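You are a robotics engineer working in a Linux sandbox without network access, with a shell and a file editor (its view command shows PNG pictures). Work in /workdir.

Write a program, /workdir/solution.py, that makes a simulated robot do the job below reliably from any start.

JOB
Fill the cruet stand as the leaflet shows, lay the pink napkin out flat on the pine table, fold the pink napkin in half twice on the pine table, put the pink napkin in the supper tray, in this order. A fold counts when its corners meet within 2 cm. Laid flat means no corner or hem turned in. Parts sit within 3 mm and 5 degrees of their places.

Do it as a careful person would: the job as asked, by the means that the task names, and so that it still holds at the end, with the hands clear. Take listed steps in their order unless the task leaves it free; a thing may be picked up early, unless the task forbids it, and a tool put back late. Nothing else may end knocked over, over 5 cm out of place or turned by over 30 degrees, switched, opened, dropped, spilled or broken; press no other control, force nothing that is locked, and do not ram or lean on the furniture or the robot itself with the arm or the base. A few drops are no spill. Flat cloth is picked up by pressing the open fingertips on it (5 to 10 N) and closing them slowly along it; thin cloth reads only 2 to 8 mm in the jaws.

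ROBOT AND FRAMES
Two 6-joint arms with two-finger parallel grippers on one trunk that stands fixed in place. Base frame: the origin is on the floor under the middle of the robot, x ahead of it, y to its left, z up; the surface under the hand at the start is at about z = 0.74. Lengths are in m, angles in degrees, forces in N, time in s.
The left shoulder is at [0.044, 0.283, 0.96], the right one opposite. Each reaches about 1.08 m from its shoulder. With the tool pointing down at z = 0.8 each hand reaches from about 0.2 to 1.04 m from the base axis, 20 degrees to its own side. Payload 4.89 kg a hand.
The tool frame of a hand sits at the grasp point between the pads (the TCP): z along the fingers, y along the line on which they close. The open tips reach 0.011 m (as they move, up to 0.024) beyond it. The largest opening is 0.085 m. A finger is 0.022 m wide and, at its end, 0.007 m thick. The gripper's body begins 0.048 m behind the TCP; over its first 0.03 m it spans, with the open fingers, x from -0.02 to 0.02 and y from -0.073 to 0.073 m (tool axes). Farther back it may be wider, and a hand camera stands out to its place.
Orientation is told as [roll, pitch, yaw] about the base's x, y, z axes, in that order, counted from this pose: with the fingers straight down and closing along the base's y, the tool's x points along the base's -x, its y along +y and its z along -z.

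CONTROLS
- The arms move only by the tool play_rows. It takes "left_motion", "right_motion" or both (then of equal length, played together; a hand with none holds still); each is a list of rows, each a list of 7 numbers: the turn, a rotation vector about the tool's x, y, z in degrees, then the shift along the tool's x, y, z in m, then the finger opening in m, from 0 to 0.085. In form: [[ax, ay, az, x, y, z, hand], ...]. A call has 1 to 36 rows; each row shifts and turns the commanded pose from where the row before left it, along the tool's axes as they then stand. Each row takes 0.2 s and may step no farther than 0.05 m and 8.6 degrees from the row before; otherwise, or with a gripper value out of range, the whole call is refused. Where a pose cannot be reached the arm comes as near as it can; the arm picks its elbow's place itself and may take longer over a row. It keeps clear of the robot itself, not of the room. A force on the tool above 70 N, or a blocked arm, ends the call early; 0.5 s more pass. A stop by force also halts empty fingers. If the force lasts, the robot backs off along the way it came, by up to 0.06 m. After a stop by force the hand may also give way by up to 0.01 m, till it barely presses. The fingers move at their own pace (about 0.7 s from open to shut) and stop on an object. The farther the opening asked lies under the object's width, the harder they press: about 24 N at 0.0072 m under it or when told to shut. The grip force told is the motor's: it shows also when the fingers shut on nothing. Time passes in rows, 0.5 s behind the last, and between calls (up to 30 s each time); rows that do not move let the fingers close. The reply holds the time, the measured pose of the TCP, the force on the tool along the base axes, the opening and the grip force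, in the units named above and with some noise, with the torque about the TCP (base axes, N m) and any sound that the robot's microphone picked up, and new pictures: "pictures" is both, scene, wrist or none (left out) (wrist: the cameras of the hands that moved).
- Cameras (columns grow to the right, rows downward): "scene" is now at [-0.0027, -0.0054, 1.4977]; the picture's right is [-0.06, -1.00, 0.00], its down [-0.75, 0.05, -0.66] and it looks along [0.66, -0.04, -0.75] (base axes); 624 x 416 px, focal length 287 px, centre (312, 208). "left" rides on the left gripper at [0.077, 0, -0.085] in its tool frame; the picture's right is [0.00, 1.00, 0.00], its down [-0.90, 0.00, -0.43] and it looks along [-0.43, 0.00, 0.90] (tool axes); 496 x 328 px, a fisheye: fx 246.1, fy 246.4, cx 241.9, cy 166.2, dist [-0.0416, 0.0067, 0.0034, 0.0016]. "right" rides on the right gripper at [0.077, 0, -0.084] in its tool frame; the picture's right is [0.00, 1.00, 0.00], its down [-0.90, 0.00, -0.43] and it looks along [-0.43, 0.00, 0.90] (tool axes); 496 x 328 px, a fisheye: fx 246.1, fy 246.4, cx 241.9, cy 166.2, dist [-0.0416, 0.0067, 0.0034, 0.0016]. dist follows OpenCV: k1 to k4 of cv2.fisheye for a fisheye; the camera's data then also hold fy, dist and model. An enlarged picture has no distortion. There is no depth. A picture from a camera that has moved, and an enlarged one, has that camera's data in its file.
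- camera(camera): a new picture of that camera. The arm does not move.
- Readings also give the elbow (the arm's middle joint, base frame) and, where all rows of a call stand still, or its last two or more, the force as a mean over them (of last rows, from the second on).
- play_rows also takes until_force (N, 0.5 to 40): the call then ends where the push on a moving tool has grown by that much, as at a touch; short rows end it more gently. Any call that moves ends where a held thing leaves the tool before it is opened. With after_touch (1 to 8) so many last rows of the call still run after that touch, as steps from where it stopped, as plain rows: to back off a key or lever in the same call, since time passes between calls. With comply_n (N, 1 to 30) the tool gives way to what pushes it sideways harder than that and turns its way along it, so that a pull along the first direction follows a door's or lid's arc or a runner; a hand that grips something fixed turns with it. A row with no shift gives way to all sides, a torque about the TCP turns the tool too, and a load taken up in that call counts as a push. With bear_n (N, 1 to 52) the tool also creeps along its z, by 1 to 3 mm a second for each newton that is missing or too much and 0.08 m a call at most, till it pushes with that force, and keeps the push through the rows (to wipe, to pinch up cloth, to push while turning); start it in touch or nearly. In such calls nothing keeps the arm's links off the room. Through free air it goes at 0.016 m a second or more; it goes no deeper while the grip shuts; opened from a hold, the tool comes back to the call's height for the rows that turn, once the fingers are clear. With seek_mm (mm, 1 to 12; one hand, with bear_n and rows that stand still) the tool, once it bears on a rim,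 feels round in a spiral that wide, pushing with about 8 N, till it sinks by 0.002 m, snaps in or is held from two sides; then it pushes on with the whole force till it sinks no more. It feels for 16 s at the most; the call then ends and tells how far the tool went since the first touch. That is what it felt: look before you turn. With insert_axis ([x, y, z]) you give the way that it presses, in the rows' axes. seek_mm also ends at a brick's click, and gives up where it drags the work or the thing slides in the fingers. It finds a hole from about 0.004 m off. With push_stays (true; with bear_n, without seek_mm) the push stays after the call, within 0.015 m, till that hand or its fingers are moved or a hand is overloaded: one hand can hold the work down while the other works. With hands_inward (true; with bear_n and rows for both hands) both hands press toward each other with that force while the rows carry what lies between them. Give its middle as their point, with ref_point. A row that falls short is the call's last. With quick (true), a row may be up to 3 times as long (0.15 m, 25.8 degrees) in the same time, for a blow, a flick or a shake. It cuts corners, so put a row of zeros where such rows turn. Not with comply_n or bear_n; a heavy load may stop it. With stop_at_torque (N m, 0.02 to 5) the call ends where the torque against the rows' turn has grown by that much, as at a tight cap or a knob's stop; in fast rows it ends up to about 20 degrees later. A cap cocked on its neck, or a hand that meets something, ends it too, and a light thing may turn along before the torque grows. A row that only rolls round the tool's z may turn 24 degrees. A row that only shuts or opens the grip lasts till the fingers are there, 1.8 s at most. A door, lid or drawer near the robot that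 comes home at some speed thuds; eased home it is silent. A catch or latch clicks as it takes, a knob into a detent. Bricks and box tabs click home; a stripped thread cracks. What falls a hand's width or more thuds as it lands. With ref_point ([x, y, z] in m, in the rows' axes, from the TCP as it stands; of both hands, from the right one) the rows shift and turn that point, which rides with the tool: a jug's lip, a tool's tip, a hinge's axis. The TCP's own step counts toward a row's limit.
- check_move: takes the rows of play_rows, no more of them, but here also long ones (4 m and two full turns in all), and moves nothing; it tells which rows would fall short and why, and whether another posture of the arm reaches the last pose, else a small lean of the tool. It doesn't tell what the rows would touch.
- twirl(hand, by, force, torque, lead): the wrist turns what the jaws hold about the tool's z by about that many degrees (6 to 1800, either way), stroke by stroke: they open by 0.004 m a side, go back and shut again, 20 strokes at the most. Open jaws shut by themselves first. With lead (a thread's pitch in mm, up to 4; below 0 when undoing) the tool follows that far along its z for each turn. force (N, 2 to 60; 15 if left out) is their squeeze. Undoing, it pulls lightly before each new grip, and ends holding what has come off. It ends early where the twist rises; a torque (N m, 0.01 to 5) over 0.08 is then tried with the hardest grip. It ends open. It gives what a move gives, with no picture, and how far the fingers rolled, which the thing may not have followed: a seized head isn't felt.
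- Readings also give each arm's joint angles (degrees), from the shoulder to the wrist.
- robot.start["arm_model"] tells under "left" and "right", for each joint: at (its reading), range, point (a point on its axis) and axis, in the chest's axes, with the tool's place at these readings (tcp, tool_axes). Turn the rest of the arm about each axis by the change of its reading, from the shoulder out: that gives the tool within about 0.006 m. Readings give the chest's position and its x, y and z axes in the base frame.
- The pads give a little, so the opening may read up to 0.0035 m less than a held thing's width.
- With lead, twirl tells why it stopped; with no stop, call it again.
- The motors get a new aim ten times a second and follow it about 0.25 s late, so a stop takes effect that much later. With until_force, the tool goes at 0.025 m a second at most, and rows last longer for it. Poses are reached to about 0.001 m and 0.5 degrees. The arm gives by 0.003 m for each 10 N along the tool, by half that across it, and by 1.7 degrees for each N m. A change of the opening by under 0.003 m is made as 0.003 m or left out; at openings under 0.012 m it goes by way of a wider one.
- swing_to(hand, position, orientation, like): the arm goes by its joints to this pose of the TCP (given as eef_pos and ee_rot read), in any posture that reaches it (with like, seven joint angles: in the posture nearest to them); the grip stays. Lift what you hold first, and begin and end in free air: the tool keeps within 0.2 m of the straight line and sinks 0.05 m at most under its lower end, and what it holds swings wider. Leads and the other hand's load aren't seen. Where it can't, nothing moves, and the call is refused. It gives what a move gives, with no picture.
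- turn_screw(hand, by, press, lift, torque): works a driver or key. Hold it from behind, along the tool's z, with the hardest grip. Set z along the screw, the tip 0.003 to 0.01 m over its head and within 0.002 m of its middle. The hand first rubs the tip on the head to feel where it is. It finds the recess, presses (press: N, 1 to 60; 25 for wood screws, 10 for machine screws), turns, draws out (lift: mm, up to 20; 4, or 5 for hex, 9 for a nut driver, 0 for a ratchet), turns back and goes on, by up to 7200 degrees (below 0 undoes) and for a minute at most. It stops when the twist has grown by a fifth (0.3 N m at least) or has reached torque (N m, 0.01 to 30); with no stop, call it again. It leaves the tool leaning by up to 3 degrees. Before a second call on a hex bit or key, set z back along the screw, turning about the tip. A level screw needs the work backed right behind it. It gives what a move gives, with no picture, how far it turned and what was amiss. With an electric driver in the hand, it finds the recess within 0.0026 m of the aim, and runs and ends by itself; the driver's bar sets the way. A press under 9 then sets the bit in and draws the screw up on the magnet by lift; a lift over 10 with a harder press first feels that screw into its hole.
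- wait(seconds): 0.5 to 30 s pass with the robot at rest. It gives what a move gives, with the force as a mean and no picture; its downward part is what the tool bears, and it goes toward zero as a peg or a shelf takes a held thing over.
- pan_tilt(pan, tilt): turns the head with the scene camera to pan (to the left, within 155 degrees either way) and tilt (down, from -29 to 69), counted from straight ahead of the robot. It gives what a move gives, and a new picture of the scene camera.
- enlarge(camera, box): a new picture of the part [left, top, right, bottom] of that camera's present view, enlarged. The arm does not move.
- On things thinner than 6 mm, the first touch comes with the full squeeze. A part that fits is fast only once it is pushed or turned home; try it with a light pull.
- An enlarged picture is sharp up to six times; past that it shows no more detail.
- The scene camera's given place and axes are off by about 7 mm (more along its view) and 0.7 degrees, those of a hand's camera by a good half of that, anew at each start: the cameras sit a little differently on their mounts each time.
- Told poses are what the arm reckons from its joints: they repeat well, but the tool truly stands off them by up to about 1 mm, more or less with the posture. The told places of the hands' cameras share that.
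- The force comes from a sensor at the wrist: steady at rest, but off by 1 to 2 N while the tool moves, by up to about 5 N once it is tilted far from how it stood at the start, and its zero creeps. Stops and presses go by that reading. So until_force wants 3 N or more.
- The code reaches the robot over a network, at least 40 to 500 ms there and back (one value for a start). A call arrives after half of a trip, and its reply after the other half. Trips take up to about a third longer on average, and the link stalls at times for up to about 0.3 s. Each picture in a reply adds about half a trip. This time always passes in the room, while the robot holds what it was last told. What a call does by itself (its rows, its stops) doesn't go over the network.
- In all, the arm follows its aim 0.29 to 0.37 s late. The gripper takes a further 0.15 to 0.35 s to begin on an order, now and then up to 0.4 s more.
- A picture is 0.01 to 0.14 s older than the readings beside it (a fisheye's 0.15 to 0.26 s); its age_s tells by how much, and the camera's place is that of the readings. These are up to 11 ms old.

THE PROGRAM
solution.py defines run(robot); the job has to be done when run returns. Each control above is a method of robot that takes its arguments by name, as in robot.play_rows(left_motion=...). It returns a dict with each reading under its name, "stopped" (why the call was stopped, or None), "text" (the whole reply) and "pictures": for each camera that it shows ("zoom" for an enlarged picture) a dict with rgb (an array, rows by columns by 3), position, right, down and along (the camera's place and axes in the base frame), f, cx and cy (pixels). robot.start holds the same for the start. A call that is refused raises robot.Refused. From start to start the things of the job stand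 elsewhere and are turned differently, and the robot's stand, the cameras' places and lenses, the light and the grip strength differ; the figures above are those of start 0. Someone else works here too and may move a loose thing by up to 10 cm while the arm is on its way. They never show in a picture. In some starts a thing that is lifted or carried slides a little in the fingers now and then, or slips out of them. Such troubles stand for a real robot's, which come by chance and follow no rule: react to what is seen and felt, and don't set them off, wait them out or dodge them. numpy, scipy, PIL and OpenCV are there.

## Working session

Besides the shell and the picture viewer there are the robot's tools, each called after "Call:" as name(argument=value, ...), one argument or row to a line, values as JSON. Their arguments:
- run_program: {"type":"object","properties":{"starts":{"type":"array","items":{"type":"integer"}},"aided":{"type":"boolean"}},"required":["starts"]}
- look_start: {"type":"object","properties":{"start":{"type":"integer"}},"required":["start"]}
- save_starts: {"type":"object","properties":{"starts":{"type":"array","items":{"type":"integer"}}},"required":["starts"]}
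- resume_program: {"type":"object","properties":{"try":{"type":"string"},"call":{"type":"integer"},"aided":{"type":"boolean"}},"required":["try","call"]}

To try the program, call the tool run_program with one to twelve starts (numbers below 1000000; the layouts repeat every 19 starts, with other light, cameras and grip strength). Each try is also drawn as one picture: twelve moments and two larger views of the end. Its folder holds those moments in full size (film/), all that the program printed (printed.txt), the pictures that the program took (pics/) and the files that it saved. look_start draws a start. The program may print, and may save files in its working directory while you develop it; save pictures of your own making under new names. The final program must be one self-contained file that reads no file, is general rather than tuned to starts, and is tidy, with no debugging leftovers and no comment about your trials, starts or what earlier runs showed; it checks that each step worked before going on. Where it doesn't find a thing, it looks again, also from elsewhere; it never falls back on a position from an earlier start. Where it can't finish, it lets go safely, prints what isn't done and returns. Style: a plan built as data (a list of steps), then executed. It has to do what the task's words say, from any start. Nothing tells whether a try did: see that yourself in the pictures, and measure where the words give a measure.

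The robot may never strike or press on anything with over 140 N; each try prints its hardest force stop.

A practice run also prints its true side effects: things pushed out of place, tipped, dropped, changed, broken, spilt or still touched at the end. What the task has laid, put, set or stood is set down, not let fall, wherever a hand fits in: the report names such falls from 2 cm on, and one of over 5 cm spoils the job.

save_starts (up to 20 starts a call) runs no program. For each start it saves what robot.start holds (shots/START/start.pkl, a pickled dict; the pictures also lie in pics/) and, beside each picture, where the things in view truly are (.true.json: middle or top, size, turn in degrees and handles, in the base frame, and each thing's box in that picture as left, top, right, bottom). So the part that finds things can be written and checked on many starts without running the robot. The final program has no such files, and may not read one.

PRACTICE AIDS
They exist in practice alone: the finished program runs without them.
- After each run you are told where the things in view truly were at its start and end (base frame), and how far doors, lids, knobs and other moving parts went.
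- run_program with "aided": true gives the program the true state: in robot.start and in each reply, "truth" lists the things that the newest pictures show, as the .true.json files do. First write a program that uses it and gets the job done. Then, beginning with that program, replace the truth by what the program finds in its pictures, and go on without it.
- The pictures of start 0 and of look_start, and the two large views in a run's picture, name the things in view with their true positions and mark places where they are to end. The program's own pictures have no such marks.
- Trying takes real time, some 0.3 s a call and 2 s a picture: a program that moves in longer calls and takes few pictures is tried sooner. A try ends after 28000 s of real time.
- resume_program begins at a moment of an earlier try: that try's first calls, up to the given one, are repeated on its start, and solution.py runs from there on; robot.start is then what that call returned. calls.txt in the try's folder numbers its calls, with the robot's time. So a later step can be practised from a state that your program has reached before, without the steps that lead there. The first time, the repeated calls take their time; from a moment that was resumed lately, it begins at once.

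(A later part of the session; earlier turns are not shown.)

```bash
cd /workdir; ls dev; wc -l dev/p[0-9]_*.py; cat dev/mk.sh; cat dev/p0_*.py dev/p1_*.py dev/p2_*.py
```

```text
dbg.py
ds.py
dv.py
e1.py
e2.py
e3.py
e4.py
e5.py
e6.py
e7.py
e8.py
lay.py
lg.sh
mk.sh
mont.py
p1_views.py
p2_calib.py
p3_robot.py
p4_find.py
p5_scene.py
p6_cruet.py
p7_cloth.py
p8_napkin.py
p9_plan.py
room.py
x1.py
x10.py
x11.py
x12.py
x2.py
x3.py
x4.py
x5.py
x6.py
x7.py
x8.py
x9.py
xl2.py
xlib.py
xr.py
  157 dev/p1_views.py
   86 dev/p2_calib.py
  173 dev/p3_robot.py
  457 dev/p4_find.py
  208 dev/p5_scene.py
  166 dev/p6_cruet.py
  153 dev/p7_cloth.py
  488 dev/p8_napkin.py
   36 dev/p9_plan.py
 1924 total
#!/bin/sh
cd /workdir; cat dev/p[0-9]_*.py dev/dbg.py "$@" > solution.py; python3 -c "import ast;ast.parse(open('/workdir/solution.py').read())"
"""Fill the cruet stand, then spread the napkin, fold it twice and put it in the tray.

The job is the list PLAN at the end of this file. Lengths are in m, angles in degrees and
forces in N, all in the robot's base frame unless a name says otherwise.
"""
import itertools
from collections import namedtuple

import cv2
import numpy as np
from scipy import ndimage
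from scipy.optimize import least_squares, minimize
from scipy.spatial.transform import Rotation

TABLE_Z = 0.74
HANDS = ("left", "right")
SIDE = {"left": 1, "right": -1}


# ---------------------------------------------------------------- geometry

def unit(vector):
    vector = np.asarray(vector, float)
    return vector / max(np.linalg.norm(vector), 1e-12)


def distance(a, b):
    return float(np.linalg.norm(np.subtract(a, b)))


def heading(vector):
    return float(np.degrees(np.arctan2(vector[1], vector[0])))


def direction(angle):
    return np.array([np.cos(np.radians(angle)), np.sin(np.radians(angle))])


def left_of(vector):
    return np.array([-vector[1], vector[0]])


def wrap(angle, period=360.0):
    return (angle + period / 2) % period - period / 2


def at_height(xy, height):
    """The point (or points) at this height over the table."""
    xy = np.asarray(xy, float)[..., :2]
    return np.concatenate([xy, np.broadcast_to(TABLE_Z + np.asarray(height), xy.shape[:-1])[..., None]], -1)


def box_corners(x, y, z):
    return np.array(list(itertools.product(x, y, z)), float)


def turn_about(axis, angle):
    return Rotation.from_rotvec(unit(axis) * angle, degrees=True).as_matrix()


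def tool_axes(yaw=0.0, pitch=0.0, roll=0.0):
    """The tool's axes as columns; all zero is fingers down, closing along y."""
    return Rotation.from_euler("xyz", [roll, pitch, yaw], degrees=True).as_matrix() @ np.diag([-1.0, 1.0, -1.0])


def disc(radius):
    size = 2 * max(int(round(radius)), 0) + 1
    return cv2.getStructuringElement(cv2.MORPH_ELLIPSE, (size, size))


def morph(mask, operation, radius):
    return cv2.morphologyEx(mask.astype(np.uint8), operation, disc(radius)) > 0


def sample(image, pixels, outside=0):
    """The image's values at pixels (column, row) of any shape."""
    pixels = np.asarray(pixels, np.float32)
    flat = pixels.reshape(-1, 2)
    padded = np.concatenate([flat, np.zeros((-len(flat) % 1024, 2), np.float32)]).reshape(-1, 1024, 2)
    values = cv2.remap(image, padded, None, cv2.INTER_LINEAR, borderValue=(outside,) * 4)
    return values.reshape(-1, *image.shape[2:])[:len(flat)].reshape(*pixels.shape[:-1], *image.shape[2:])


class Grid:
    """A map of a part of the table: rows go along x, columns along y."""

    def __init__(self, low, high, cell):
        self.low, self.cell = np.asarray(low, float), cell
        self.shape = tuple(np.ceil((np.asarray(high) - self.low) / cell).astype(int))
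        self.xy = self.low + np.moveaxis(np.indices(self.shape), 0, -1) * cell

    @classmethod
    def around(cls, centre, reach, cell):
        return cls(np.subtract(centre[:2], reach), np.add(centre[:2], reach), cell)

    def pixels(self, xy):
        return ((np.asarray(xy)[..., :2] - self.low) / self.cell)[..., ::-1]

    def places(self, pixels):
        return self.low + np.asarray(pixels, float)[..., ::-1] * self.cell

    def polygon(self, corners):
        mask = np.zeros(self.shape, np.uint8)
        cv2.fillPoly(mask, [np.round(self.pixels(corners) * 16).astype(np.int32)], 1, shift=4)
        return mask > 0


class View:
    """A picture with its camera; error is the mount's (rotation vector, shift) in the camera's axes."""

    def __init__(self, picture, error=np.zeros(6)):
        self.picture = picture
        self.rgb = np.asarray(picture["rgb"], np.float32)
        told = Rotation.from_matrix(np.column_stack([picture[k] for k in ("right", "down", "along")])).as_matrix()
        self.axes = told @ Rotation.from_rotvec(error[:3]).as_matrix()
        self.position = np.asarray(picture["position"], float) + told @ error[3:]
        self.focal = np.array([picture["f"], picture.get("fy") or picture["f"]], float)
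        self.centre = np.array([picture["cx"], picture["cy"]], float) - 0.5
        self.fisheye = picture["dist"] if picture.get("model") == "fisheye" else None
        self.size = np.array(self.rgb.shape[1::-1])

    def _bend(self, angle):
        return angle * (1 + sum(k * angle ** (2 * i + 2) for i, k in enumerate(self.fisheye)))

    def project(self, points):
        local = (np.asarray(points, float) - self.position) @ self.axes
        if self.fisheye is None:
            return self.centre + self.focal * local[..., :2] / np.maximum(local[..., 2:], 1e-4)
        aside = np.maximum(np.linalg.norm(local[..., :2], axis=-1, keepdims=True), 1e-9)
        angle = np.arctan2(aside, local[..., 2:])
        return self.centre + self.focal * local[..., :2] / aside * self._bend(angle)

    def rays(self, pixels):
        flat = (np.asarray(pixels, float) - self.centre) / self.focal
        if self.fisheye is not None:
            bent = np.maximum(np.linalg.norm(flat, axis=-1, keepdims=True), 1e-9)
            angles = np.linspace(0, 1.5, 600)
            flat = flat / bent * np.tan(np.interp(bent, self._bend(angles), angles))
        return np.concatenate([flat, np.ones_like(flat[..., :1])], -1) @ self.axes.T

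    def on_level(self, pixels, height=0.0):
        """Where the pixels' rays meet the level at this height over the table."""
        rays = self.rays(pixels)
        reach = (TABLE_Z + height - self.position[2]) / np.minimum(rays[..., 2:], -1e-3)
        return (self.position + rays * reach)[..., :2]

    def shows(self, points, margin=2):
        pixels = self.project(points)
        inside = np.all((pixels >= margin) & (pixels <= self.size - 1 - margin), -1)
        if self.fisheye is not None:
            inside &= np.linalg.norm((pixels - self.centre) / self.focal, axis=-1) < 0.95
        return inside

    def from_above(self, grid, height=0.0, image=None):
        """The picture laid onto the grid, and which cells it covers."""
        points = at_height(grid.xy, height)
        return sample(self.rgb if image is None else image, self.project(points)), self.shows(points)


# ---------------------------------------------------------------- colours and camera mounts

def log_colours(rgb):
    """Per pixel: brightness, redness and blueness, as logarithms, so that a colour cast only shifts them."""
    logs = np.log(np.asarray(rgb, np.float32) + 6.0)
    return np.stack([logs[..., 1], logs[..., 0] - logs[..., 1], logs[..., 2] - logs[..., 1]], -1)


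def wood_colour(colours):
    """The commonest warm colour among these, which is the pine table's."""
    colours = colours.reshape(-1, 3)
    warm = colours[(colours[:, 1] > 0.1) & (colours[:, 2] < -0.35) & (colours[:, 0] > 3.6)]
    if len(warm) < 50:
        return np.median(colours, 0)
    colour = np.median(warm, 0)
    for _ in range(3):
        colour = np.median(warm[np.argsort(np.linalg.norm((warm - colour) * [0.3, 1, 1], axis=1))[:len(warm) // 2]], 0)
    return colour.astype(np.float32)


def is_wood(tint):
    """tint: log colours less the table's."""
    return (np.abs(tint[..., 0]) < 0.5) & (np.abs(tint[..., 1] + 0.2 * tint[..., 0]) < 0.11) & (np.abs(tint[..., 2]) < 0.2)


def blur_within(image, mask, sigma):
    weight = mask.astype(np.float32)
    return cv2.GaussianBlur(image * weight, (0, 0), sigma) / np.maximum(cv2.GaussianBlur(weight, (0, 0), sigma), 1e-3)


def align_on_grain(pictures, errors, free, grid):
    """Adjust the mount errors of the cameras in free until all pictures show the same grain on the grid.

    pictures: list of (camera, picture). Returns the new errors and how well the grain then agrees (0 to 1).
    """
    errors = {camera: error.copy() for camera, error in errors.items()}
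    points = at_height(grid.xy, 0.0)
    prior = np.tile([1 / 0.008] * 3 + [1 / 0.005] * 3, len(free)) ** 2
    agreement = 0.0
    for fine in (0.006, 0.006, 0.004, 0.003, 0.002, 0.002, 0.002):
        views = [View(picture, errors[camera]) for camera, picture in pictures]
        colours, masks = [], []
        for view in views:
            rgb, seen = view.from_above(grid)
            colours.append(log_colours(rgb))
            wood = seen & is_wood(colours[-1] - wood_colour(colours[-1][seen][::11]))
            wood = seen & morph(wood, cv2.MORPH_CLOSE, 0.004 / grid.cell)
            masks.append(morph(wood, cv2.MORPH_ERODE, 0.012 / grid.cell))
        normal, gradient = np.diag(prior), prior * np.concatenate([errors[camera] for camera in free])
        scores = []
        for a, b in itertools.combinations(range(len(views)), 2):
            both = masks[a] & masks[b]
            if both.sum() < 1500 or not {pictures[a][0], pictures[b][0]} & set(free):
                continue
            grains = [blur_within(colours[i][..., 0], both, fine / grid.cell)
                      - blur_within(colours[i][..., 0], both, 4 * fine / grid.cell) for i in (a, b)]
            used = morph(both, cv2.MORPH_ERODE, 2) & (np.indices(grid.shape).sum(0) % 3 == 0)
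            if used.sum() < 300:
                continue
            grains = [grain / grain[used].std() for grain in grains]
            slope = np.stack(np.gradient((grains[0] + grains[1]) / 2, grid.cell), -1)[used]
            residual = (grains[0] - grains[1])[used]
            jacobian = np.zeros((len(residual), len(prior)))
            for i, sign in ((a, 1), (b, -1)):
                if pictures[i][0] in free:
                    first = 6 * free.index(pictures[i][0])
                    jacobian[:, first:first + 6] -= sign * grain_shift(views[i], points[used], slope)
            spread = 1.5 * np.median(np.abs(residual))
            weight = 0.01 / (spread ** 2 + residual ** 2 / 4)
            normal += jacobian.T @ (jacobian * weight[:, None])
            gradient += jacobian.T @ (residual * weight)
            scores.append(1 - spread ** 2 / 2)
        step = np.linalg.solve(normal, -gradient)
        for index, camera in enumerate(free):
            errors[camera] += step[6 * index:6 * index + 6]
        agreement = float(np.median(scores)) if scores else 0.0
    return errors, agreement


def grain_shift(view, points, slope):
    """How far the mapped grain moves along its slope for each of the six mount errors."""
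    rays = points - view.position
    pull = np.column_stack([slope, -(slope * rays[:, :2]).sum(1) / rays[:, 2]])
    return np.hstack([np.cross(rays, pull) @ view.axes, pull @ view.axes])cat: 'dev/p0_*.py': No such file or directory
```

```bash
cd /workdir; cat dev/p3_*.py dev/p4_*.py
```

```text
# ---------------------------------------------------------------- the robot

class Trouble(Exception):
    """A step did not go as meant; the caller looks again and tries anew."""


Pose = namedtuple("Pose", "position axes opening", defaults=(None, None, None))

ROW_TIME, ROWS_PER_CALL, ROW_SHIFT, ROW_TURN = 0.2, 36, 0.048, 8.3
WIDE_OPEN = 0.085
CAMERA_IN_TOOL = np.array([0.077, 0.0, -0.085])
ARM_LENGTH, WRIST_LENGTH, WRIST_AHEAD, WRIST_ASIDE, SHOULDER_ROOM = 0.817, 0.242, 0.1, 0.133, 0.277


def fingertip(opening):
    """How far the fingertips reach beyond the TCP."""
    return float(np.interp(opening, [0.0, 0.02, 0.04, 0.06, 0.085], [0.0245, 0.024, 0.022, 0.0185, 0.011]))


def reach_to_spare(hand, position, axes=None):
    """How much farther out, or nearer to its own shoulder, the arm could bring this pose; below zero it is out of reach."""
    fingers = np.array([0.0, 0.0, -1.0]) if axes is None else axes[:, 2]
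    cramped = distance((position - WRIST_LENGTH * fingers)[:2], [0.044, 0.42 * SIDE[hand]]) - SHOULDER_ROOM
    wrist = np.asarray(position) - (WRIST_LENGTH - 0.1) * fingers - [0.06, 0.42 * SIDE[hand], 0.96]
    out = np.sqrt(max(wrist[:2] @ wrist[:2] - WRIST_ASIDE ** 2, 0.0))
    lean = np.arcsin(np.clip(fingers[:2] @ unit(wrist[:2]), -1, 1))
    out -= WRIST_AHEAD * np.cos(lean) + 0.1 * np.sin(lean)
    up = wrist[2] + 0.1 * np.cos(lean) - WRIST_AHEAD * np.sin(lean)
    return min(ARM_LENGTH - float(np.hypot(out, up)), cramped)


class Rig:
    """The arms and cameras, with poses in the base frame and pictures that know their mount errors."""

    def __init__(self, robot):
        self.robot = robot
        self.reading = robot.start
        self.errors = {camera: np.zeros(6) for camera in HANDS + ("scene",)}
        self.aim = {hand: self.pose(hand) for hand in HANDS}
        self.lens = dict(robot.start["pictures"])

    def pose(self, hand):
        roll, pitch, yaw = self.reading[f"{hand}_ee_rot"]
        return Pose(np.array(self.reading[f"{hand}_eef_pos"], float), tool_axes(yaw, pitch, roll),
                    min(self.width(hand), WIDE_OPEN))

    def width(self, hand):
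        return float(self.reading[f"{hand}_gripper_width"])

    def squeeze(self, hand):
        return float(self.reading[f"{hand}_grip_force"])

    def force(self, hand):
        return np.array(self.reading.get(f"{hand}_mean force") or self.reading[f"{hand}_contact_force"], float)

    def arm_solids(self, hand):
        """The arm's links as convex sets of points."""
        model = self.robot.start["arm_model"][hand]
        turn, shift, joints = np.eye(3), np.array(self.reading["chest position"], float), []
        for point, axis, at, now in zip(model["point"], model["axis"], model["at"], self.reading[f"{hand}_joint angles"]):
            joints.append(shift + turn @ point)
            swing = turn_about(axis, now - at)
            shift, turn = joints[-1] - turn @ swing @ point, turn @ swing
        pose = self.pose(hand)
        chain = [joints[3], joints[4], joints[5], pose.position - WRIST_LENGTH * pose.axes[:, 2], pose.position - 0.15 * pose.axes[:, 2]]
        ball = np.array([unit(way) for way in itertools.product((-1, 0, 1), repeat=3) if any(way)]) * 0.07
        return [np.vstack([a + ball, b + ball]) for a, b in zip(chain, chain[1:])]

    def move(self, paths, speed=0.24, rest=0, **options):
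        """Lead each hand through its list of poses (a field left None stays), all hands in step.

        rest adds so many still rows. Returns why the move was stopped, or None.
        """
        aims = {hand: self.aim[hand] for hand in paths}
        steps = []
        for targets in zip(*paths.values()):
            ends = {hand: Pose(*(old if new is None else new for old, new in zip(aims[hand], target)))
                    for hand, target in zip(paths, targets)}
            turns = {hand: Rotation.from_matrix(aims[hand].axes.T @ ends[hand].axes).as_rotvec() for hand in paths}
            count = int(np.ceil(max(
                max(distance(aims[hand].position, ends[hand].position) / min(speed * ROW_TIME, ROW_SHIFT),
                    np.degrees(np.linalg.norm(turns[hand])) / ROW_TURN, 1) for hand in paths) - 1e-6))
            for part in np.arange(1, count + 1) / count:
                steps.append({hand: Pose(aims[hand].position + part * (ends[hand].position - aims[hand].position),
                                         aims[hand].axes @ Rotation.from_rotvec(part * turns[hand]).as_matrix(),
                                         ends[hand].opening) for hand in paths})
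            aims = ends
        steps += [aims] * rest
        for first in range(0, len(steps), ROWS_PER_CALL):
            stopped = self._play(steps[first:first + ROWS_PER_CALL], options)
            if stopped:
                return stopped
        return None

    def _play(self, steps, options):
        motions = {}
        for hand in steps[0]:
            rows = motions[f"{hand}_motion"] = []
            for step in steps:
                before, after = self.aim[hand], step[hand]
                turn = Rotation.from_matrix(before.axes.T @ after.axes).as_rotvec(degrees=True)
                shift = before.axes.T @ (after.position - before.position)
                rows.append([round(float(value), 6) for value in (*turn, *shift, after.opening)])
                self.aim[hand] = after
        self.reading = self.robot.play_rows(**motions, **options)
        stopped = self.reading["stopped"]
        for hand in steps[0]:
            short = distance(self.pose(hand).position, self.aim[hand].position) > 0.012
            if short and not stopped and "bear_n" not in options:
                stopped = f"the {hand} hand fell short"
        if stopped or "bear_n" in options:
            self.take_bearings(steps[0])
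        return stopped

    def take_bearings(self, hands):
        """Reckon the next moves from where these hands are measured to be."""
        for hand in hands:
            self.aim[hand] = self.pose(hand)._replace(opening=self.aim[hand].opening)

    def go(self, paths, **options):
        """A move that has to reach its end."""
        stopped = self.move(paths, **options)
        if stopped:
            raise Trouble(stopped)

    def settle(self, hands, rest=1):
        """Take out what is left between the aimed and the measured poses of hands in free air."""
        goals = {hand: self.aim[hand] for hand in hands}
        self.take_bearings(hands)
        self.go({hand: [goal] for hand, goal in goals.items()}, rest=rest)

    def grip(self, openings, **options):
        return self.move({hand: [Pose(opening=opening)] for hand, opening in openings.items()}, **options)

    def wait(self, seconds):
        self.reading = self.robot.wait(seconds=seconds)

    def turn_head(self, pan, tilt):
        self.reading = self.robot.pan_tilt(pan=pan, tilt=tilt)
        self.lens["scene"] = self.reading["pictures"]["scene"]

    def picture(self, camera):
        self.lens[camera] = self.robot.camera(camera=camera)["pictures"][camera]
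        return View(self.lens[camera], self.errors[camera])

    def camera_now(self, camera):
        """The camera as it stands now, for aiming; its picture is an old one."""
        lens = dict(self.lens[camera])
        if camera in HANDS:
            start = self.robot.start
            roll, pitch, yaw = start[f"{camera}_ee_rot"]
            pose, lens = self.pose(camera), dict(start["pictures"][camera])
            turn = pose.axes @ tool_axes(yaw, pitch, roll).T
            lens["position"] = pose.position + turn @ np.subtract(lens["position"], start[f"{camera}_eef_pos"])
            lens.update({key: turn @ np.asarray(lens[key]) for key in ("right", "down", "along")})
        return View(lens, self.errors[camera])

    def close_up(self, camera, points):
        """An enlarged picture that holds these points."""
        view = self.camera_now(camera)
        pixels = view.project(np.reshape(points, (-1, 3)))
        low = np.clip(np.floor(pixels.min(0)) - 2, 0, view.size - 24)
        high = np.clip(np.ceil(pixels.max(0)) + 2, low + 24, view.size)
        reply = self.robot.enlarge(camera=camera, box=[int(value) for value in (*low, *high)])
        return View(reply["pictures"]["zoom"], self.errors[camera])


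def box_around(centre, reach, height=0.0):
    """The corners of an upright box on the table."""
    corners = np.asarray(centre)[:2] + np.array([[1, 1], [1, -1], [-1, -1], [-1, 1]]) * reach
    return np.vstack([at_height(corners, 0.0), at_height(corners, height)])


# ---------------------------------------------------------------- what the things look like

# Tints: log colours less those of the pine table.
PALETTE = {
    "wood": [(0.0, 0.0, 0.0), (-0.25, 0.07, -0.02), (0.2, -0.05, 0.06), (-0.4, -0.01, -0.08)],
    "walnut": [(-0.45, 0.09, 0.07), (-0.7, 0.13, 0.07), (-1.05, 0.13, 0.01), (-0.35, 0.0, 0.14)],
    "white": [(0.48, -0.22, 0.39), (0.1, -0.19, 0.35), (0.55, -0.27, 0.5), (-0.25, -0.16, 0.3)],
    "pink": [(0.2, -0.02, 0.48), (-0.15, 0.08, 0.48), (-0.4, 0.42, 0.75)],
    "black": [(-1.03, -0.07, 0.19), (-1.4, -0.12, 0.25), (-0.8, -0.05, 0.13)],
    "brown": [(-1.0, 0.33, -0.2), (-0.75, 0.27, -0.15), (-1.3, 0.4, -0.1)],
    "green": [(-0.18, -0.46, -0.56), (-0.43, -0.36, -0.59), (-0.2, -0.3, -0.35)],
    "yellow": [(0.08, -0.02, -1.0), (0.12, -0.05, -0.65), (-0.5, 0.04, -0.95), (-0.94, 0.08, -0.7), (0.0, 0.02, -0.42)],
    "tray": [(-0.46, -0.52, 0.22), (-0.9, -0.5, 0.22), (-0.3, -0.42, 0.3)],
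}
TINT_SPREAD = np.array([0.25, 0.06, 0.09], np.float32)

# profile: (radius, height) up the side; rims: (radius, height, degrees seen on either side of the front);
# tips: how high over the part's foot the fingertips take it; held: its width there.
Shape = namedtuple("Shape", "profile rims tips held")
SHAKER = Shape([(0.016, 0.0), (0.016, 0.048), (0.0135, 0.054), (0.0124, 0.067)],
               [(0.016, 0.0, 75), (0.0135, 0.0536, 70), (0.0124, 0.061, 180)], 0.026, 0.032)
BOTTLE = Shape([(0.018, 0.0), (0.018, 0.049), (0.0095, 0.068), (0.0095, 0.080), (0.0092, 0.098)],
               [(0.018, 0.0, 75), (0.018, 0.049, 110), (0.0095, 0.080, 60), (0.0092, 0.090, 180)], 0.066, 0.019)
POT = Shape([(0.02, 0.0), (0.02, 0.0415)], [(0.02, 0.0, 70), (0.02, 0.0415, 180), (0.017, 0.0415, 180)], 0.018, 0.04)
LID = Shape([(0.021, 0.006), (0.021, 0.009), (0.007, 0.012), (0.007, 0.026)],
            [(0.021, 0.008, 180), (0.007, 0.024, 180)], 0.0135, 0.014)

# hole: along the stand from its middle, left to right with the handle at the back, as on the leaflet;
# seat: the height of the part's foot there.
Part = namedtuple("Part", "shape colour hole seat")
STAND_TOP, HOLE_FLOOR = 0.02, 0.008
PARTS = {
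    "salt pot": Part(SHAKER, "white", -0.098, HOLE_FLOOR),
    "pepper pot": Part(SHAKER, "black", -0.053, HOLE_FLOOR),
    "vinegar bottle": Part(BOTTLE, "brown", -0.005, HOLE_FLOOR),
    "oil bottle": Part(BOTTLE, "green", 0.045, HOLE_FLOOR),
    "mustard pot": Part(POT, "yellow", 0.096, HOLE_FLOOR),
    "mustard lid": Part(LID, "yellow", 0.096, HOLE_FLOOR + 0.036),
}
STAND_HALF, HOLE_ROW, HOLE_PLAY = np.array([0.123, 0.034]), -0.0035, 0.001
HANDLE_ROW, HANDLE_HALF, HANDLE_TOP = 0.027, 0.031, 0.078
TABLE_HALF = np.array([0.35, 0.65])
TRAY_HALF, TRAY_FLOOR, TRAY_RIM = np.array([0.15, 0.12]), 0.004, 0.018
LEAFLET_HALF, LEAFLET_TOP, LEAFLET_LEAN = 0.21, 0.27, 0.35


class Stance(namedtuple("Stance", "foot axes", defaults=(np.eye(3),))):
    """Where a part's foot is and how the part is turned; its third axis runs from the foot to the top."""

    @classmethod
    def fallen(cls, shape, frame):
        """Lying along the frame, with the middle of its body at the frame's centre."""
        radius, length = shape.profile[1]
        axes = turn_about([0, 0, 1], frame.yaw) @ turn_about([0, 1, 0], 90)
        return cls(at_height(frame.centre, radius) - axes[:, 2] * length / 2, axes)

    def lies(self):
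        return self.axes[2, 2] < 0.5


class Frame(namedtuple("Frame", "centre yaw")):
    """A place and a turn on the table."""

    def to_base(self, local):
        along = direction(self.yaw)
        return self.centre + np.asarray(local) @ np.array([along, left_of(along)])

    def to_local(self, xy):
        along = direction(self.yaw)
        return (np.asarray(xy)[..., :2] - self.centre) @ np.column_stack([along, left_of(along)])

    def corners(self, half):
        return self.to_base(np.array([[1, 1], [-1, 1], [-1, -1], [1, -1]]) * half)


def colour_shares(view, wood=None):
    """For each colour of the palette, how surely each pixel has it."""
    colours = log_colours(cv2.GaussianBlur(view.rgb, (0, 0), 0.8))
    tint = (colours - (wood_colour(colours[::5, ::5]) if wood is None else wood)) / TINT_SPREAD
    misfit = {name: np.min([np.sum((tint - np.float32(entry / TINT_SPREAD)) ** 2, -1) for entry in entries], 0)
              for name, entries in PALETTE.items()}
    least = np.min(list(misfit.values()), 0)
    weights = {name: np.exp((least - value) / 2) for name, value in misfit.items()}
    total = sum(weights.values())
    return {name: weight / total for name, weight in weights.items()}


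def covered_by(view, solids):
    """The pixels that these convex sets of points cover."""
    mask = np.zeros(view.rgb.shape[:2], np.uint8)
    for solid in solids:
        pixels = np.clip(view.project(solid), -5000, 5000).astype(np.float32)
        cv2.fillConvexPoly(mask, np.round(cv2.convexHull(pixels)).astype(np.int32), 1)
    return mask.astype(np.float32)


class Sight:
    """Several pictures of the table, sorted by colour."""

    def __init__(self, views, shares=None):
        self.views = views
        self.shares = shares or [colour_shares(view) for view in views]

    def without(self, hidden_in):
        """The same sight, with no colour in the pixels that hidden_in(view) marks."""
        return Sight(self.views, [{colour: share * shown for colour, share in shares.items()}
                                  for shares, shown in zip(self.shares, (1 - hidden_in(view) for view in self.views))])

    def __add__(self, other):
        return Sight(self.views + other.views, self.shares + other.shares)

    def best_for(self, points):
        """The view that shows most of these points, and that nearest to its middle, with its colours."""
        def merit(pair):
            view = pair[0]
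            return view.shows(points).sum() - distance(view.project(points.mean(0)), view.size / 2) / view.size.sum()

        return max(zip(self.views, self.shares), key=merit)

    def map(self, grid, colours, height=0.0):
        total, count = np.zeros(grid.shape, np.float32), np.zeros(grid.shape, np.float32)
        for view, shares in zip(self.views, self.shares):
            share, seen = view.from_above(grid, height, sum(shares[colour] for colour in colours))
            total += share * seen
            count += seen
        return total / np.maximum(count, 1)


# ---------------------------------------------------------------- finding the things
< truncated lines 305-343 >
...F, TRAY_HALF)], np.arange(-90, 90, 3))
    return frame if score > 0.25 else None


def find_leaflet(sight, grid):
    """The frame of the leaflet's foot, with its second axis pointing behind it."""
    paper, wood = sight.map(grid, ["white"]), sight.map(grid, ["wood"])
    boxes = [(paper, 1.0, (-LEAFLET_HALF, 0.0), (LEAFLET_HALF, 0.025)),
             (wood, 0.5, (-LEAFLET_HALF, -0.02), (LEAFLET_HALF, 0.0))]
    score, frame = match_boxes(grid, boxes, np.arange(-130, -49, 2))
    return frame if score > 0.95 else None


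def blots(sight, grid, allowed, colours, size, count):
    """The middles of the strongest blots of these colours and about this size."""
    share = sight.map(grid, colours, 0.02) * allowed
    strength = cv2.GaussianBlur(share, (0, 0), size / grid.cell) - cv2.GaussianBlur(share, (0, 0), 3 * size / grid.cell)
    peaks = (strength == ndimage.maximum_filter(strength, int(4 * size / grid.cell))) & (strength > 0.06)
    return list(grid.xy[peaks][np.argsort(-strength[peaks])[:count]])


def match_model(sight, model_at, place, reach, yaws):
    """(score, frame) near this place at which a model best explains the colours seen.

    model_at(frame, eye) lists (colours, weight, convex sets of points) from back to front;
    the colours of the first entry must not show round the model.
    """
    view, shares = sight.best_for(box_around(place, 0.08, 0.05))
    cell, level = 0.002, 0.02
    border, margin = int(0.008 / cell), int(reach / cell) * cell
    maps, best = {}, (-np.inf, None)
    models = [[(colours, weight, [view.on_level(view.project(solid), level) for solid in solids]) for colours, weight, solids
               in model_at(Frame(place, yaw), view.position)] for yaw in yaws]
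    points = np.vstack([shadow for model in models for _, _, shadows in model for shadow in shadows])
    inner = Grid(points.min(0) - border * cell, points.max(0) + border * cell, cell)
    outer = Grid(inner.low - margin, inner.xy[-1, -1] + margin + cell / 2, cell)
    for yaw, model in zip(yaws, models):
        labels = np.zeros(inner.shape, np.uint8)
        for label, (_, _, shadows) in enumerate(model, 1):
            for shadow in shadows:
                cv2.fillConvexPoly(labels, cv2.convexHull(np.round(inner.pixels(shadow) * 16).astype(np.int32)), label, shift=4)
        around = morph(labels > 0, cv2.MORPH_DILATE, border) & (labels == 0)
        score = 0.0
        for label, (colours, weight, _) in enumerate(model, 1):
            if colours not in maps:
                maps[colours] = view.from_above(outer, level, sum(shares[colour] for colour in colours))[0]
            kernel = (labels == label) / max(np.sum(labels == label), 30) - (label == 1) * around / around.sum()
            score = score + weight * cv2.matchTemplate(maps[colours], np.float32(kernel), cv2.TM_CCORR)
        score /= sum(weight for _, weight, _ in model)
        if score.max() > best[0]:
            shift = np.array(np.unravel_index(score.argmax(), score.shape)) * cell - margin
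            best = (float(score.max()), Frame(place + shift, float(yaw)))
    return best


def find_part(sight, grid, allowed, name):
    """The part's stance on the table, upright or fallen over; or None."""
    shape, colours = PARTS[name].shape, (PARTS[name].colour,)

    def match(stance_at, place, yaws):
        def model_at(frame, _):
            *body, cap = part_solids(shape, *stance_at(frame), oversize=0.0)
            return [(colours, 1.0, body), (("white", "black", "tray", "pink"), 0.2, [cap])] if body else [(colours, 1.0, [cap])]

        _, frame = match_model(sight, model_at, place, 0.036, yaws)
        score, frame = match_model(sight, model_at, frame.centre, 0.008, frame.yaw + np.array([0, -5, 5, -10, 10])[:len(yaws)])
        return score, stance_at(frame)

    options = [(0.5, None)]
    for place in blots(sight, grid, allowed, colours, 0.012, 4):
        options.append(match(lambda frame: Stance(at_height(frame.centre, 0.0)), place, [0]))
        if shape is not LID:
            score, stance = match(lambda frame: Stance.fallen(shape, frame), place, np.arange(0, 360, 20))
            options.append((score - 0.06, stance))
    note("  find", name, [(round(score, 2), stance and mm(stance.foot[:2])) for score, stance in options[1:]])
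    return max(options, key=lambda option: option[0])[1]


def cloth_mask(sight, grid, height=0.0, allowed=True):
    """The patch of the map that the napkin covers: the pale one with the most pink in it."""
    pink = sight.map(grid, ["pink"], height)
    pale = allowed & (pink + sight.map(grid, ["white"], height) > 0.5)
    labels, count = ndimage.label(morph(pale, cv2.MORPH_CLOSE, 0.003 / grid.cell))
    amounts = ndimage.sum(pink, labels, np.arange(1, count + 1)) * grid.cell ** 2
    if not count or amounts.max() < 0.0005:
        return None
    return ndimage.binary_fill_holes(labels == 1 + amounts.argmax())


# ---------------------------------------------------------------- fitting outlines to edges

def ring(centre, radius, angles):
    """Points of a level circle, and its tangents."""
    spokes = np.column_stack([direction(np.asarray(angles, float)).T, np.zeros(len(angles))])
    return centre + radius * spokes, np.cross([0, 0, 1], spokes)


def line(start, end, count):
    return np.linspace(start, end, count), np.tile(unit(np.subtract(end, start)), (count, 1))


def joined(pieces):
    return tuple(np.vstack(column) for column in zip(*pieces))


def part_outline(shape, foot, view, lean=np.eye(3), sunk=0.0):
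    """The edges that the view shows of a part with its foot at this point, so far sunk into a hole."""
    eye = lean.T @ (view.position - foot)
    front = heading(eye)
    pieces = [ring([0, 0, height], radius, front + np.linspace(-half, half, 30, endpoint=half < 180))
              for radius, height, half in shape.rims]
    (radius, low), (_, high) = shape.profile[:2]
    if shape is not LID:
        aside = np.degrees(np.arccos(min(radius / np.linalg.norm(eye[:2]), 1.0)))
        for angle in (front - aside, front + aside):
            side = radius * direction(angle)
            pieces.append(line([*side, low + 0.004], [*side, high - 0.004], 12))
    points, tangents = joined(pieces)
    shown = points[:, 2] >= sunk
    return foot + points[shown] @ lean.T, tangents[shown] @ lean.T


def part_solids(shape, foot, lean=np.eye(3), oversize=0.002, sunk=0.0):
    """The part as convex sets of points, without what is sunk into a hole."""
    rings = [ring([0, 0, max(height, sunk)], radius + oversize, np.arange(0, 360, 30))[0] for radius, height in shape.profile]
    return [foot + np.vstack(pair) @ lean.T for pair in zip(rings, rings[1:])]


def hole_of(stand, name):
    return stand.to_base([PARTS[name].hole, HOLE_ROW])


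def foot_in(stand, name):
    return at_height(hole_of(stand, name), PARTS[name].seat)


def stand_block(stand):
    return np.vstack([at_height(stand.corners(STAND_HALF), height) for height in (0.0, STAND_TOP)])


def stand_contents(stand, seated):
    """The stand's handle and the parts that are seated in it, as convex sets of points."""
    handle = [at_height(stand.to_base(bar[:, :2]), bar[:, 2]) for bar in (
        box_corners(along, (HANDLE_ROW - 0.004, HANDLE_ROW + 0.004), heights) for along, heights in (
            ((-0.035, -0.027), (STAND_TOP, HANDLE_TOP)), ((0.027, 0.035), (STAND_TOP, HANDLE_TOP)),
            ((-0.033, 0.033), (HANDLE_TOP - 0.012, HANDLE_TOP + 0.002))))]
    return handle + [solid for name in seated for solid in part_solids(PARTS[name].shape, foot_in(stand, name))]


def stand_outline(stand):
    pieces = [ring(at_height(hole_of(stand, name), STAND_TOP), part.shape.profile[0][0] + HOLE_PLAY, np.arange(0, 360, 9))
              for name, part in PARTS.items() if part.shape is not LID]
    corners = at_height(stand.corners(STAND_HALF), STAND_TOP)
    pieces += [line(a + 0.06 * (b - a), b - 0.06 * (b - a), int(distance(a, b) / 0.008))
               for a, b in zip(corners, np.roll(corners, 1, 0))]
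    return joined(pieces)


class Edges:
    """The colour edges of a picture, without those that the given solids hide."""

    def __init__(self, view, solids=()):
        self.view = view
        colours = cv2.GaussianBlur(log_colours(view.rgb), (0, 0), 1.2)
        self.slopes = [np.ascontiguousarray(slope) for slope in np.gradient(colours, axis=(1, 0))]
        self.hidden = covered_by(view, solids)

    def across(self, points, tangents):
        """The outline's pixels, its normals in the picture, and which of them can be seen."""
        pixels = self.view.project(points)
        along = self.view.project(points + 1e-4 * tangents) - pixels
        normals = along[..., ::-1] * [1, -1] / np.maximum(np.linalg.norm(along, axis=-1, keepdims=True), 1e-9)
        return pixels, normals, self.view.shows(points, 5) & (sample(self.hidden, pixels) < 0.5)

    def strength(self, pixels, normals):
        return np.linalg.norm(sum(sample(slope, pixels) * normals[..., i:i + 1] for i, slope in enumerate(self.slopes)), axis=-1)

    def best_shift(self, outline, shifts):
        """The one of these shifts that lays the outline on the strongest edges."""
        points, tangents = outline
        _, normals, seen = self.across(points, tangents)
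        if not seen.any():
            return np.zeros(3)
        strength = self.strength(self.view.project(points[seen] + shifts[:, None]), normals[seen])
        return shifts[np.argmax(np.sqrt(np.minimum(strength, 0.08)).mean(1))]

    def fit(self, outline, start, freedom):
        """Draw outline(values) onto the nearest edges. Returns the values and the share that then lies on edges."""
        values = start = np.asarray(start, float)
        scale = self.view.focal[0] / distance(self.view.position, outline(start)[0].mean(0))
        for reach in (0.003, 0.002, 0.0012, 0.001):
            pixels, normals, seen = self.across(*outline(values))
            if seen.sum() < 20:
                return start, 0.0
            steps = np.arange(-1, 1.001, 0.05) * max(reach * scale, 2.5)
            strength = self.strength(pixels[:, None] + steps[:, None] * normals[:, None], normals[:, None])
            peak = strength.argmax(1)
            target = pixels + steps[peak, None] * normals
            weight = seen * (peak > 0) * (peak < len(steps) - 1) * np.clip(strength.max(1) / 0.04, 0, 1)
            noise = max(0.0003 * scale, 0.5)

            def misfit(trial):
                off = np.sum((self.view.project(outline(trial)[0]) - target) * normals, 1) / noise
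                return np.concatenate([weight * off / np.sqrt(1 + np.abs(off)), 2 * (trial - start) / freedom])

            values = least_squares(misfit, values, x_scale=freedom, max_nfev=8).x
        off = np.abs(np.sum((self.view.project(outline(values)[0]) - target) * normals, 1))
        return values, float(np.mean(((off < 2 * noise) & (weight > 0.3))[seen]))


def shifts_within(reach, step):
    offsets = Grid.around((0, 0), reach, step).xy.reshape(-1, 2)
    return np.column_stack([offsets, np.zeros(len(offsets))])


def fit_part(edges, shape, foot, reach, sunk=0.0):
    """The foot of an upright part within reach of this one, and the share of its outline that is seen."""

    def outline(xy):
        return part_outline(shape, np.append(xy, foot[2]), edges.view, sunk=sunk)

    start = foot[:2] + edges.best_shift(outline(foot[:2]), shifts_within(reach, 0.0007))[:2]
    xy, support = edges.fit(outline, start, np.full(2, 0.003))
    return np.append(xy, foot[2]), support


def fit_stand(edges, stand, reach):
    centre = stand.centre + edges.best_shift(stand_outline(stand), shifts_within(reach, 0.001))[:2]
    values, support = edges.fit(lambda values: stand_outline(Frame(values[:2], values[2])),
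                                [*centre, stand.yaw], np.array([0.004, 0.004, 3.0]))
    return Frame(values[:2], float(values[2])), support


def refit_stand(edges, stand, reach):
    """The best fit of the stand from starts that are turned a little either way."""
    return max((fit_stand(edges, Frame(stand.centre, stand.yaw + slant), reach) for slant in (0, -3, 3)), key=lambda fit: fit[1])


def find_stand(sight, grid, allowed, seated):
    """The stand's frame, or None. Its way round is told by the parts seated in it, or else by the sizes of its holes."""
    wood = ("walnut", "brown")

    def model_at(stand, eye):
        parts = sorted((name for name in seated if PARTS[name].shape is not LID), key=lambda name: -distance(foot_in(stand, name), eye))
        return [(wood, 1.0, [stand_block(stand)])] + [
            ((PARTS[name].colour,), 0.4, part_solids(PARTS[name].shape, foot_in(stand, name), oversize=0.0, sunk=STAND_TOP - HOLE_FLOOR)[:2])
            for name in parts]

    for place in blots(sight, grid, allowed, wood, 0.035, 3):
        _, rough = match_model(sight, model_at, place, 0.08, np.arange(0, 360 if seated else 180, 10))
        score, rough = match_model(sight, model_at, rough.centre, 0.016, rough.yaw + np.arange(-6, 7, 1.5))
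        note("  stand", score, rough)
        if seated and score > 0.55:
            return rough
        if not seated:
            view, _ = sight.best_for(stand_block(rough))
            ways = [Frame(rough.centre, rough.yaw + turn) for turn in (0, 180)]
            stand, support = max((refit_stand(Edges(view, stand_contents(way, [])), way, 0.014) for way in ways), key=lambda fit: fit[1])
            note("  stand", support, stand)
            if support > 0.55:
                return stand
    return None


def fit_table(views, table):
    """The table's frame, set right by its near edge as these views from over the table show it; or None."""
    strip = Grid((-0.1, -0.5), (0.1, 0.5), 0.002)
    points = at_height(table.to_base(strip.xy - [TABLE_HALF[0], 0.0]), 0.0)
    seen = np.array([view.shows(points) for view in views])
    wood = np.array([sample(colour_shares(view)["wood"], view.project(points)) for view in views])
    profile = (wood * seen).sum((0, 2)) / np.maximum(seen.sum((0, 2)), 1)
    step = np.convolve(profile, [1] * 8 + [-1] * 8, "valid").argmax() + 7.5
    rough = strip.low[0] + step * strip.cell - TABLE_HALF[0]
    marks = []
    for view in views:
        middle = table.to_local(view.position)[1]

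        def outline(ends):
            return line(*at_height(table.to_base([[ends[0], middle - 0.15], [ends[1], middle + 0.15]]), 0.0), 60)

        ends, support = Edges(view).fit(outline, [rough, rough], np.full(2, 0.006))
        if support > 0.8:
            marks.append((middle, ends.mean()))
    if len(marks) < 2 or np.ptp([middle for middle, _ in marks]) < 0.2:
        return None
    across, depth = np.transpose(marks)
    slope, edge = least_squares(lambda values: np.polyval(values, across) - depth, [0.0, rough], loss="soft_l1", f_scale=0.0005).x
    return Frame(table.to_base([edge - 0.001 + TABLE_HALF[0], 0.0]), table.yaw - np.degrees(slope))
```

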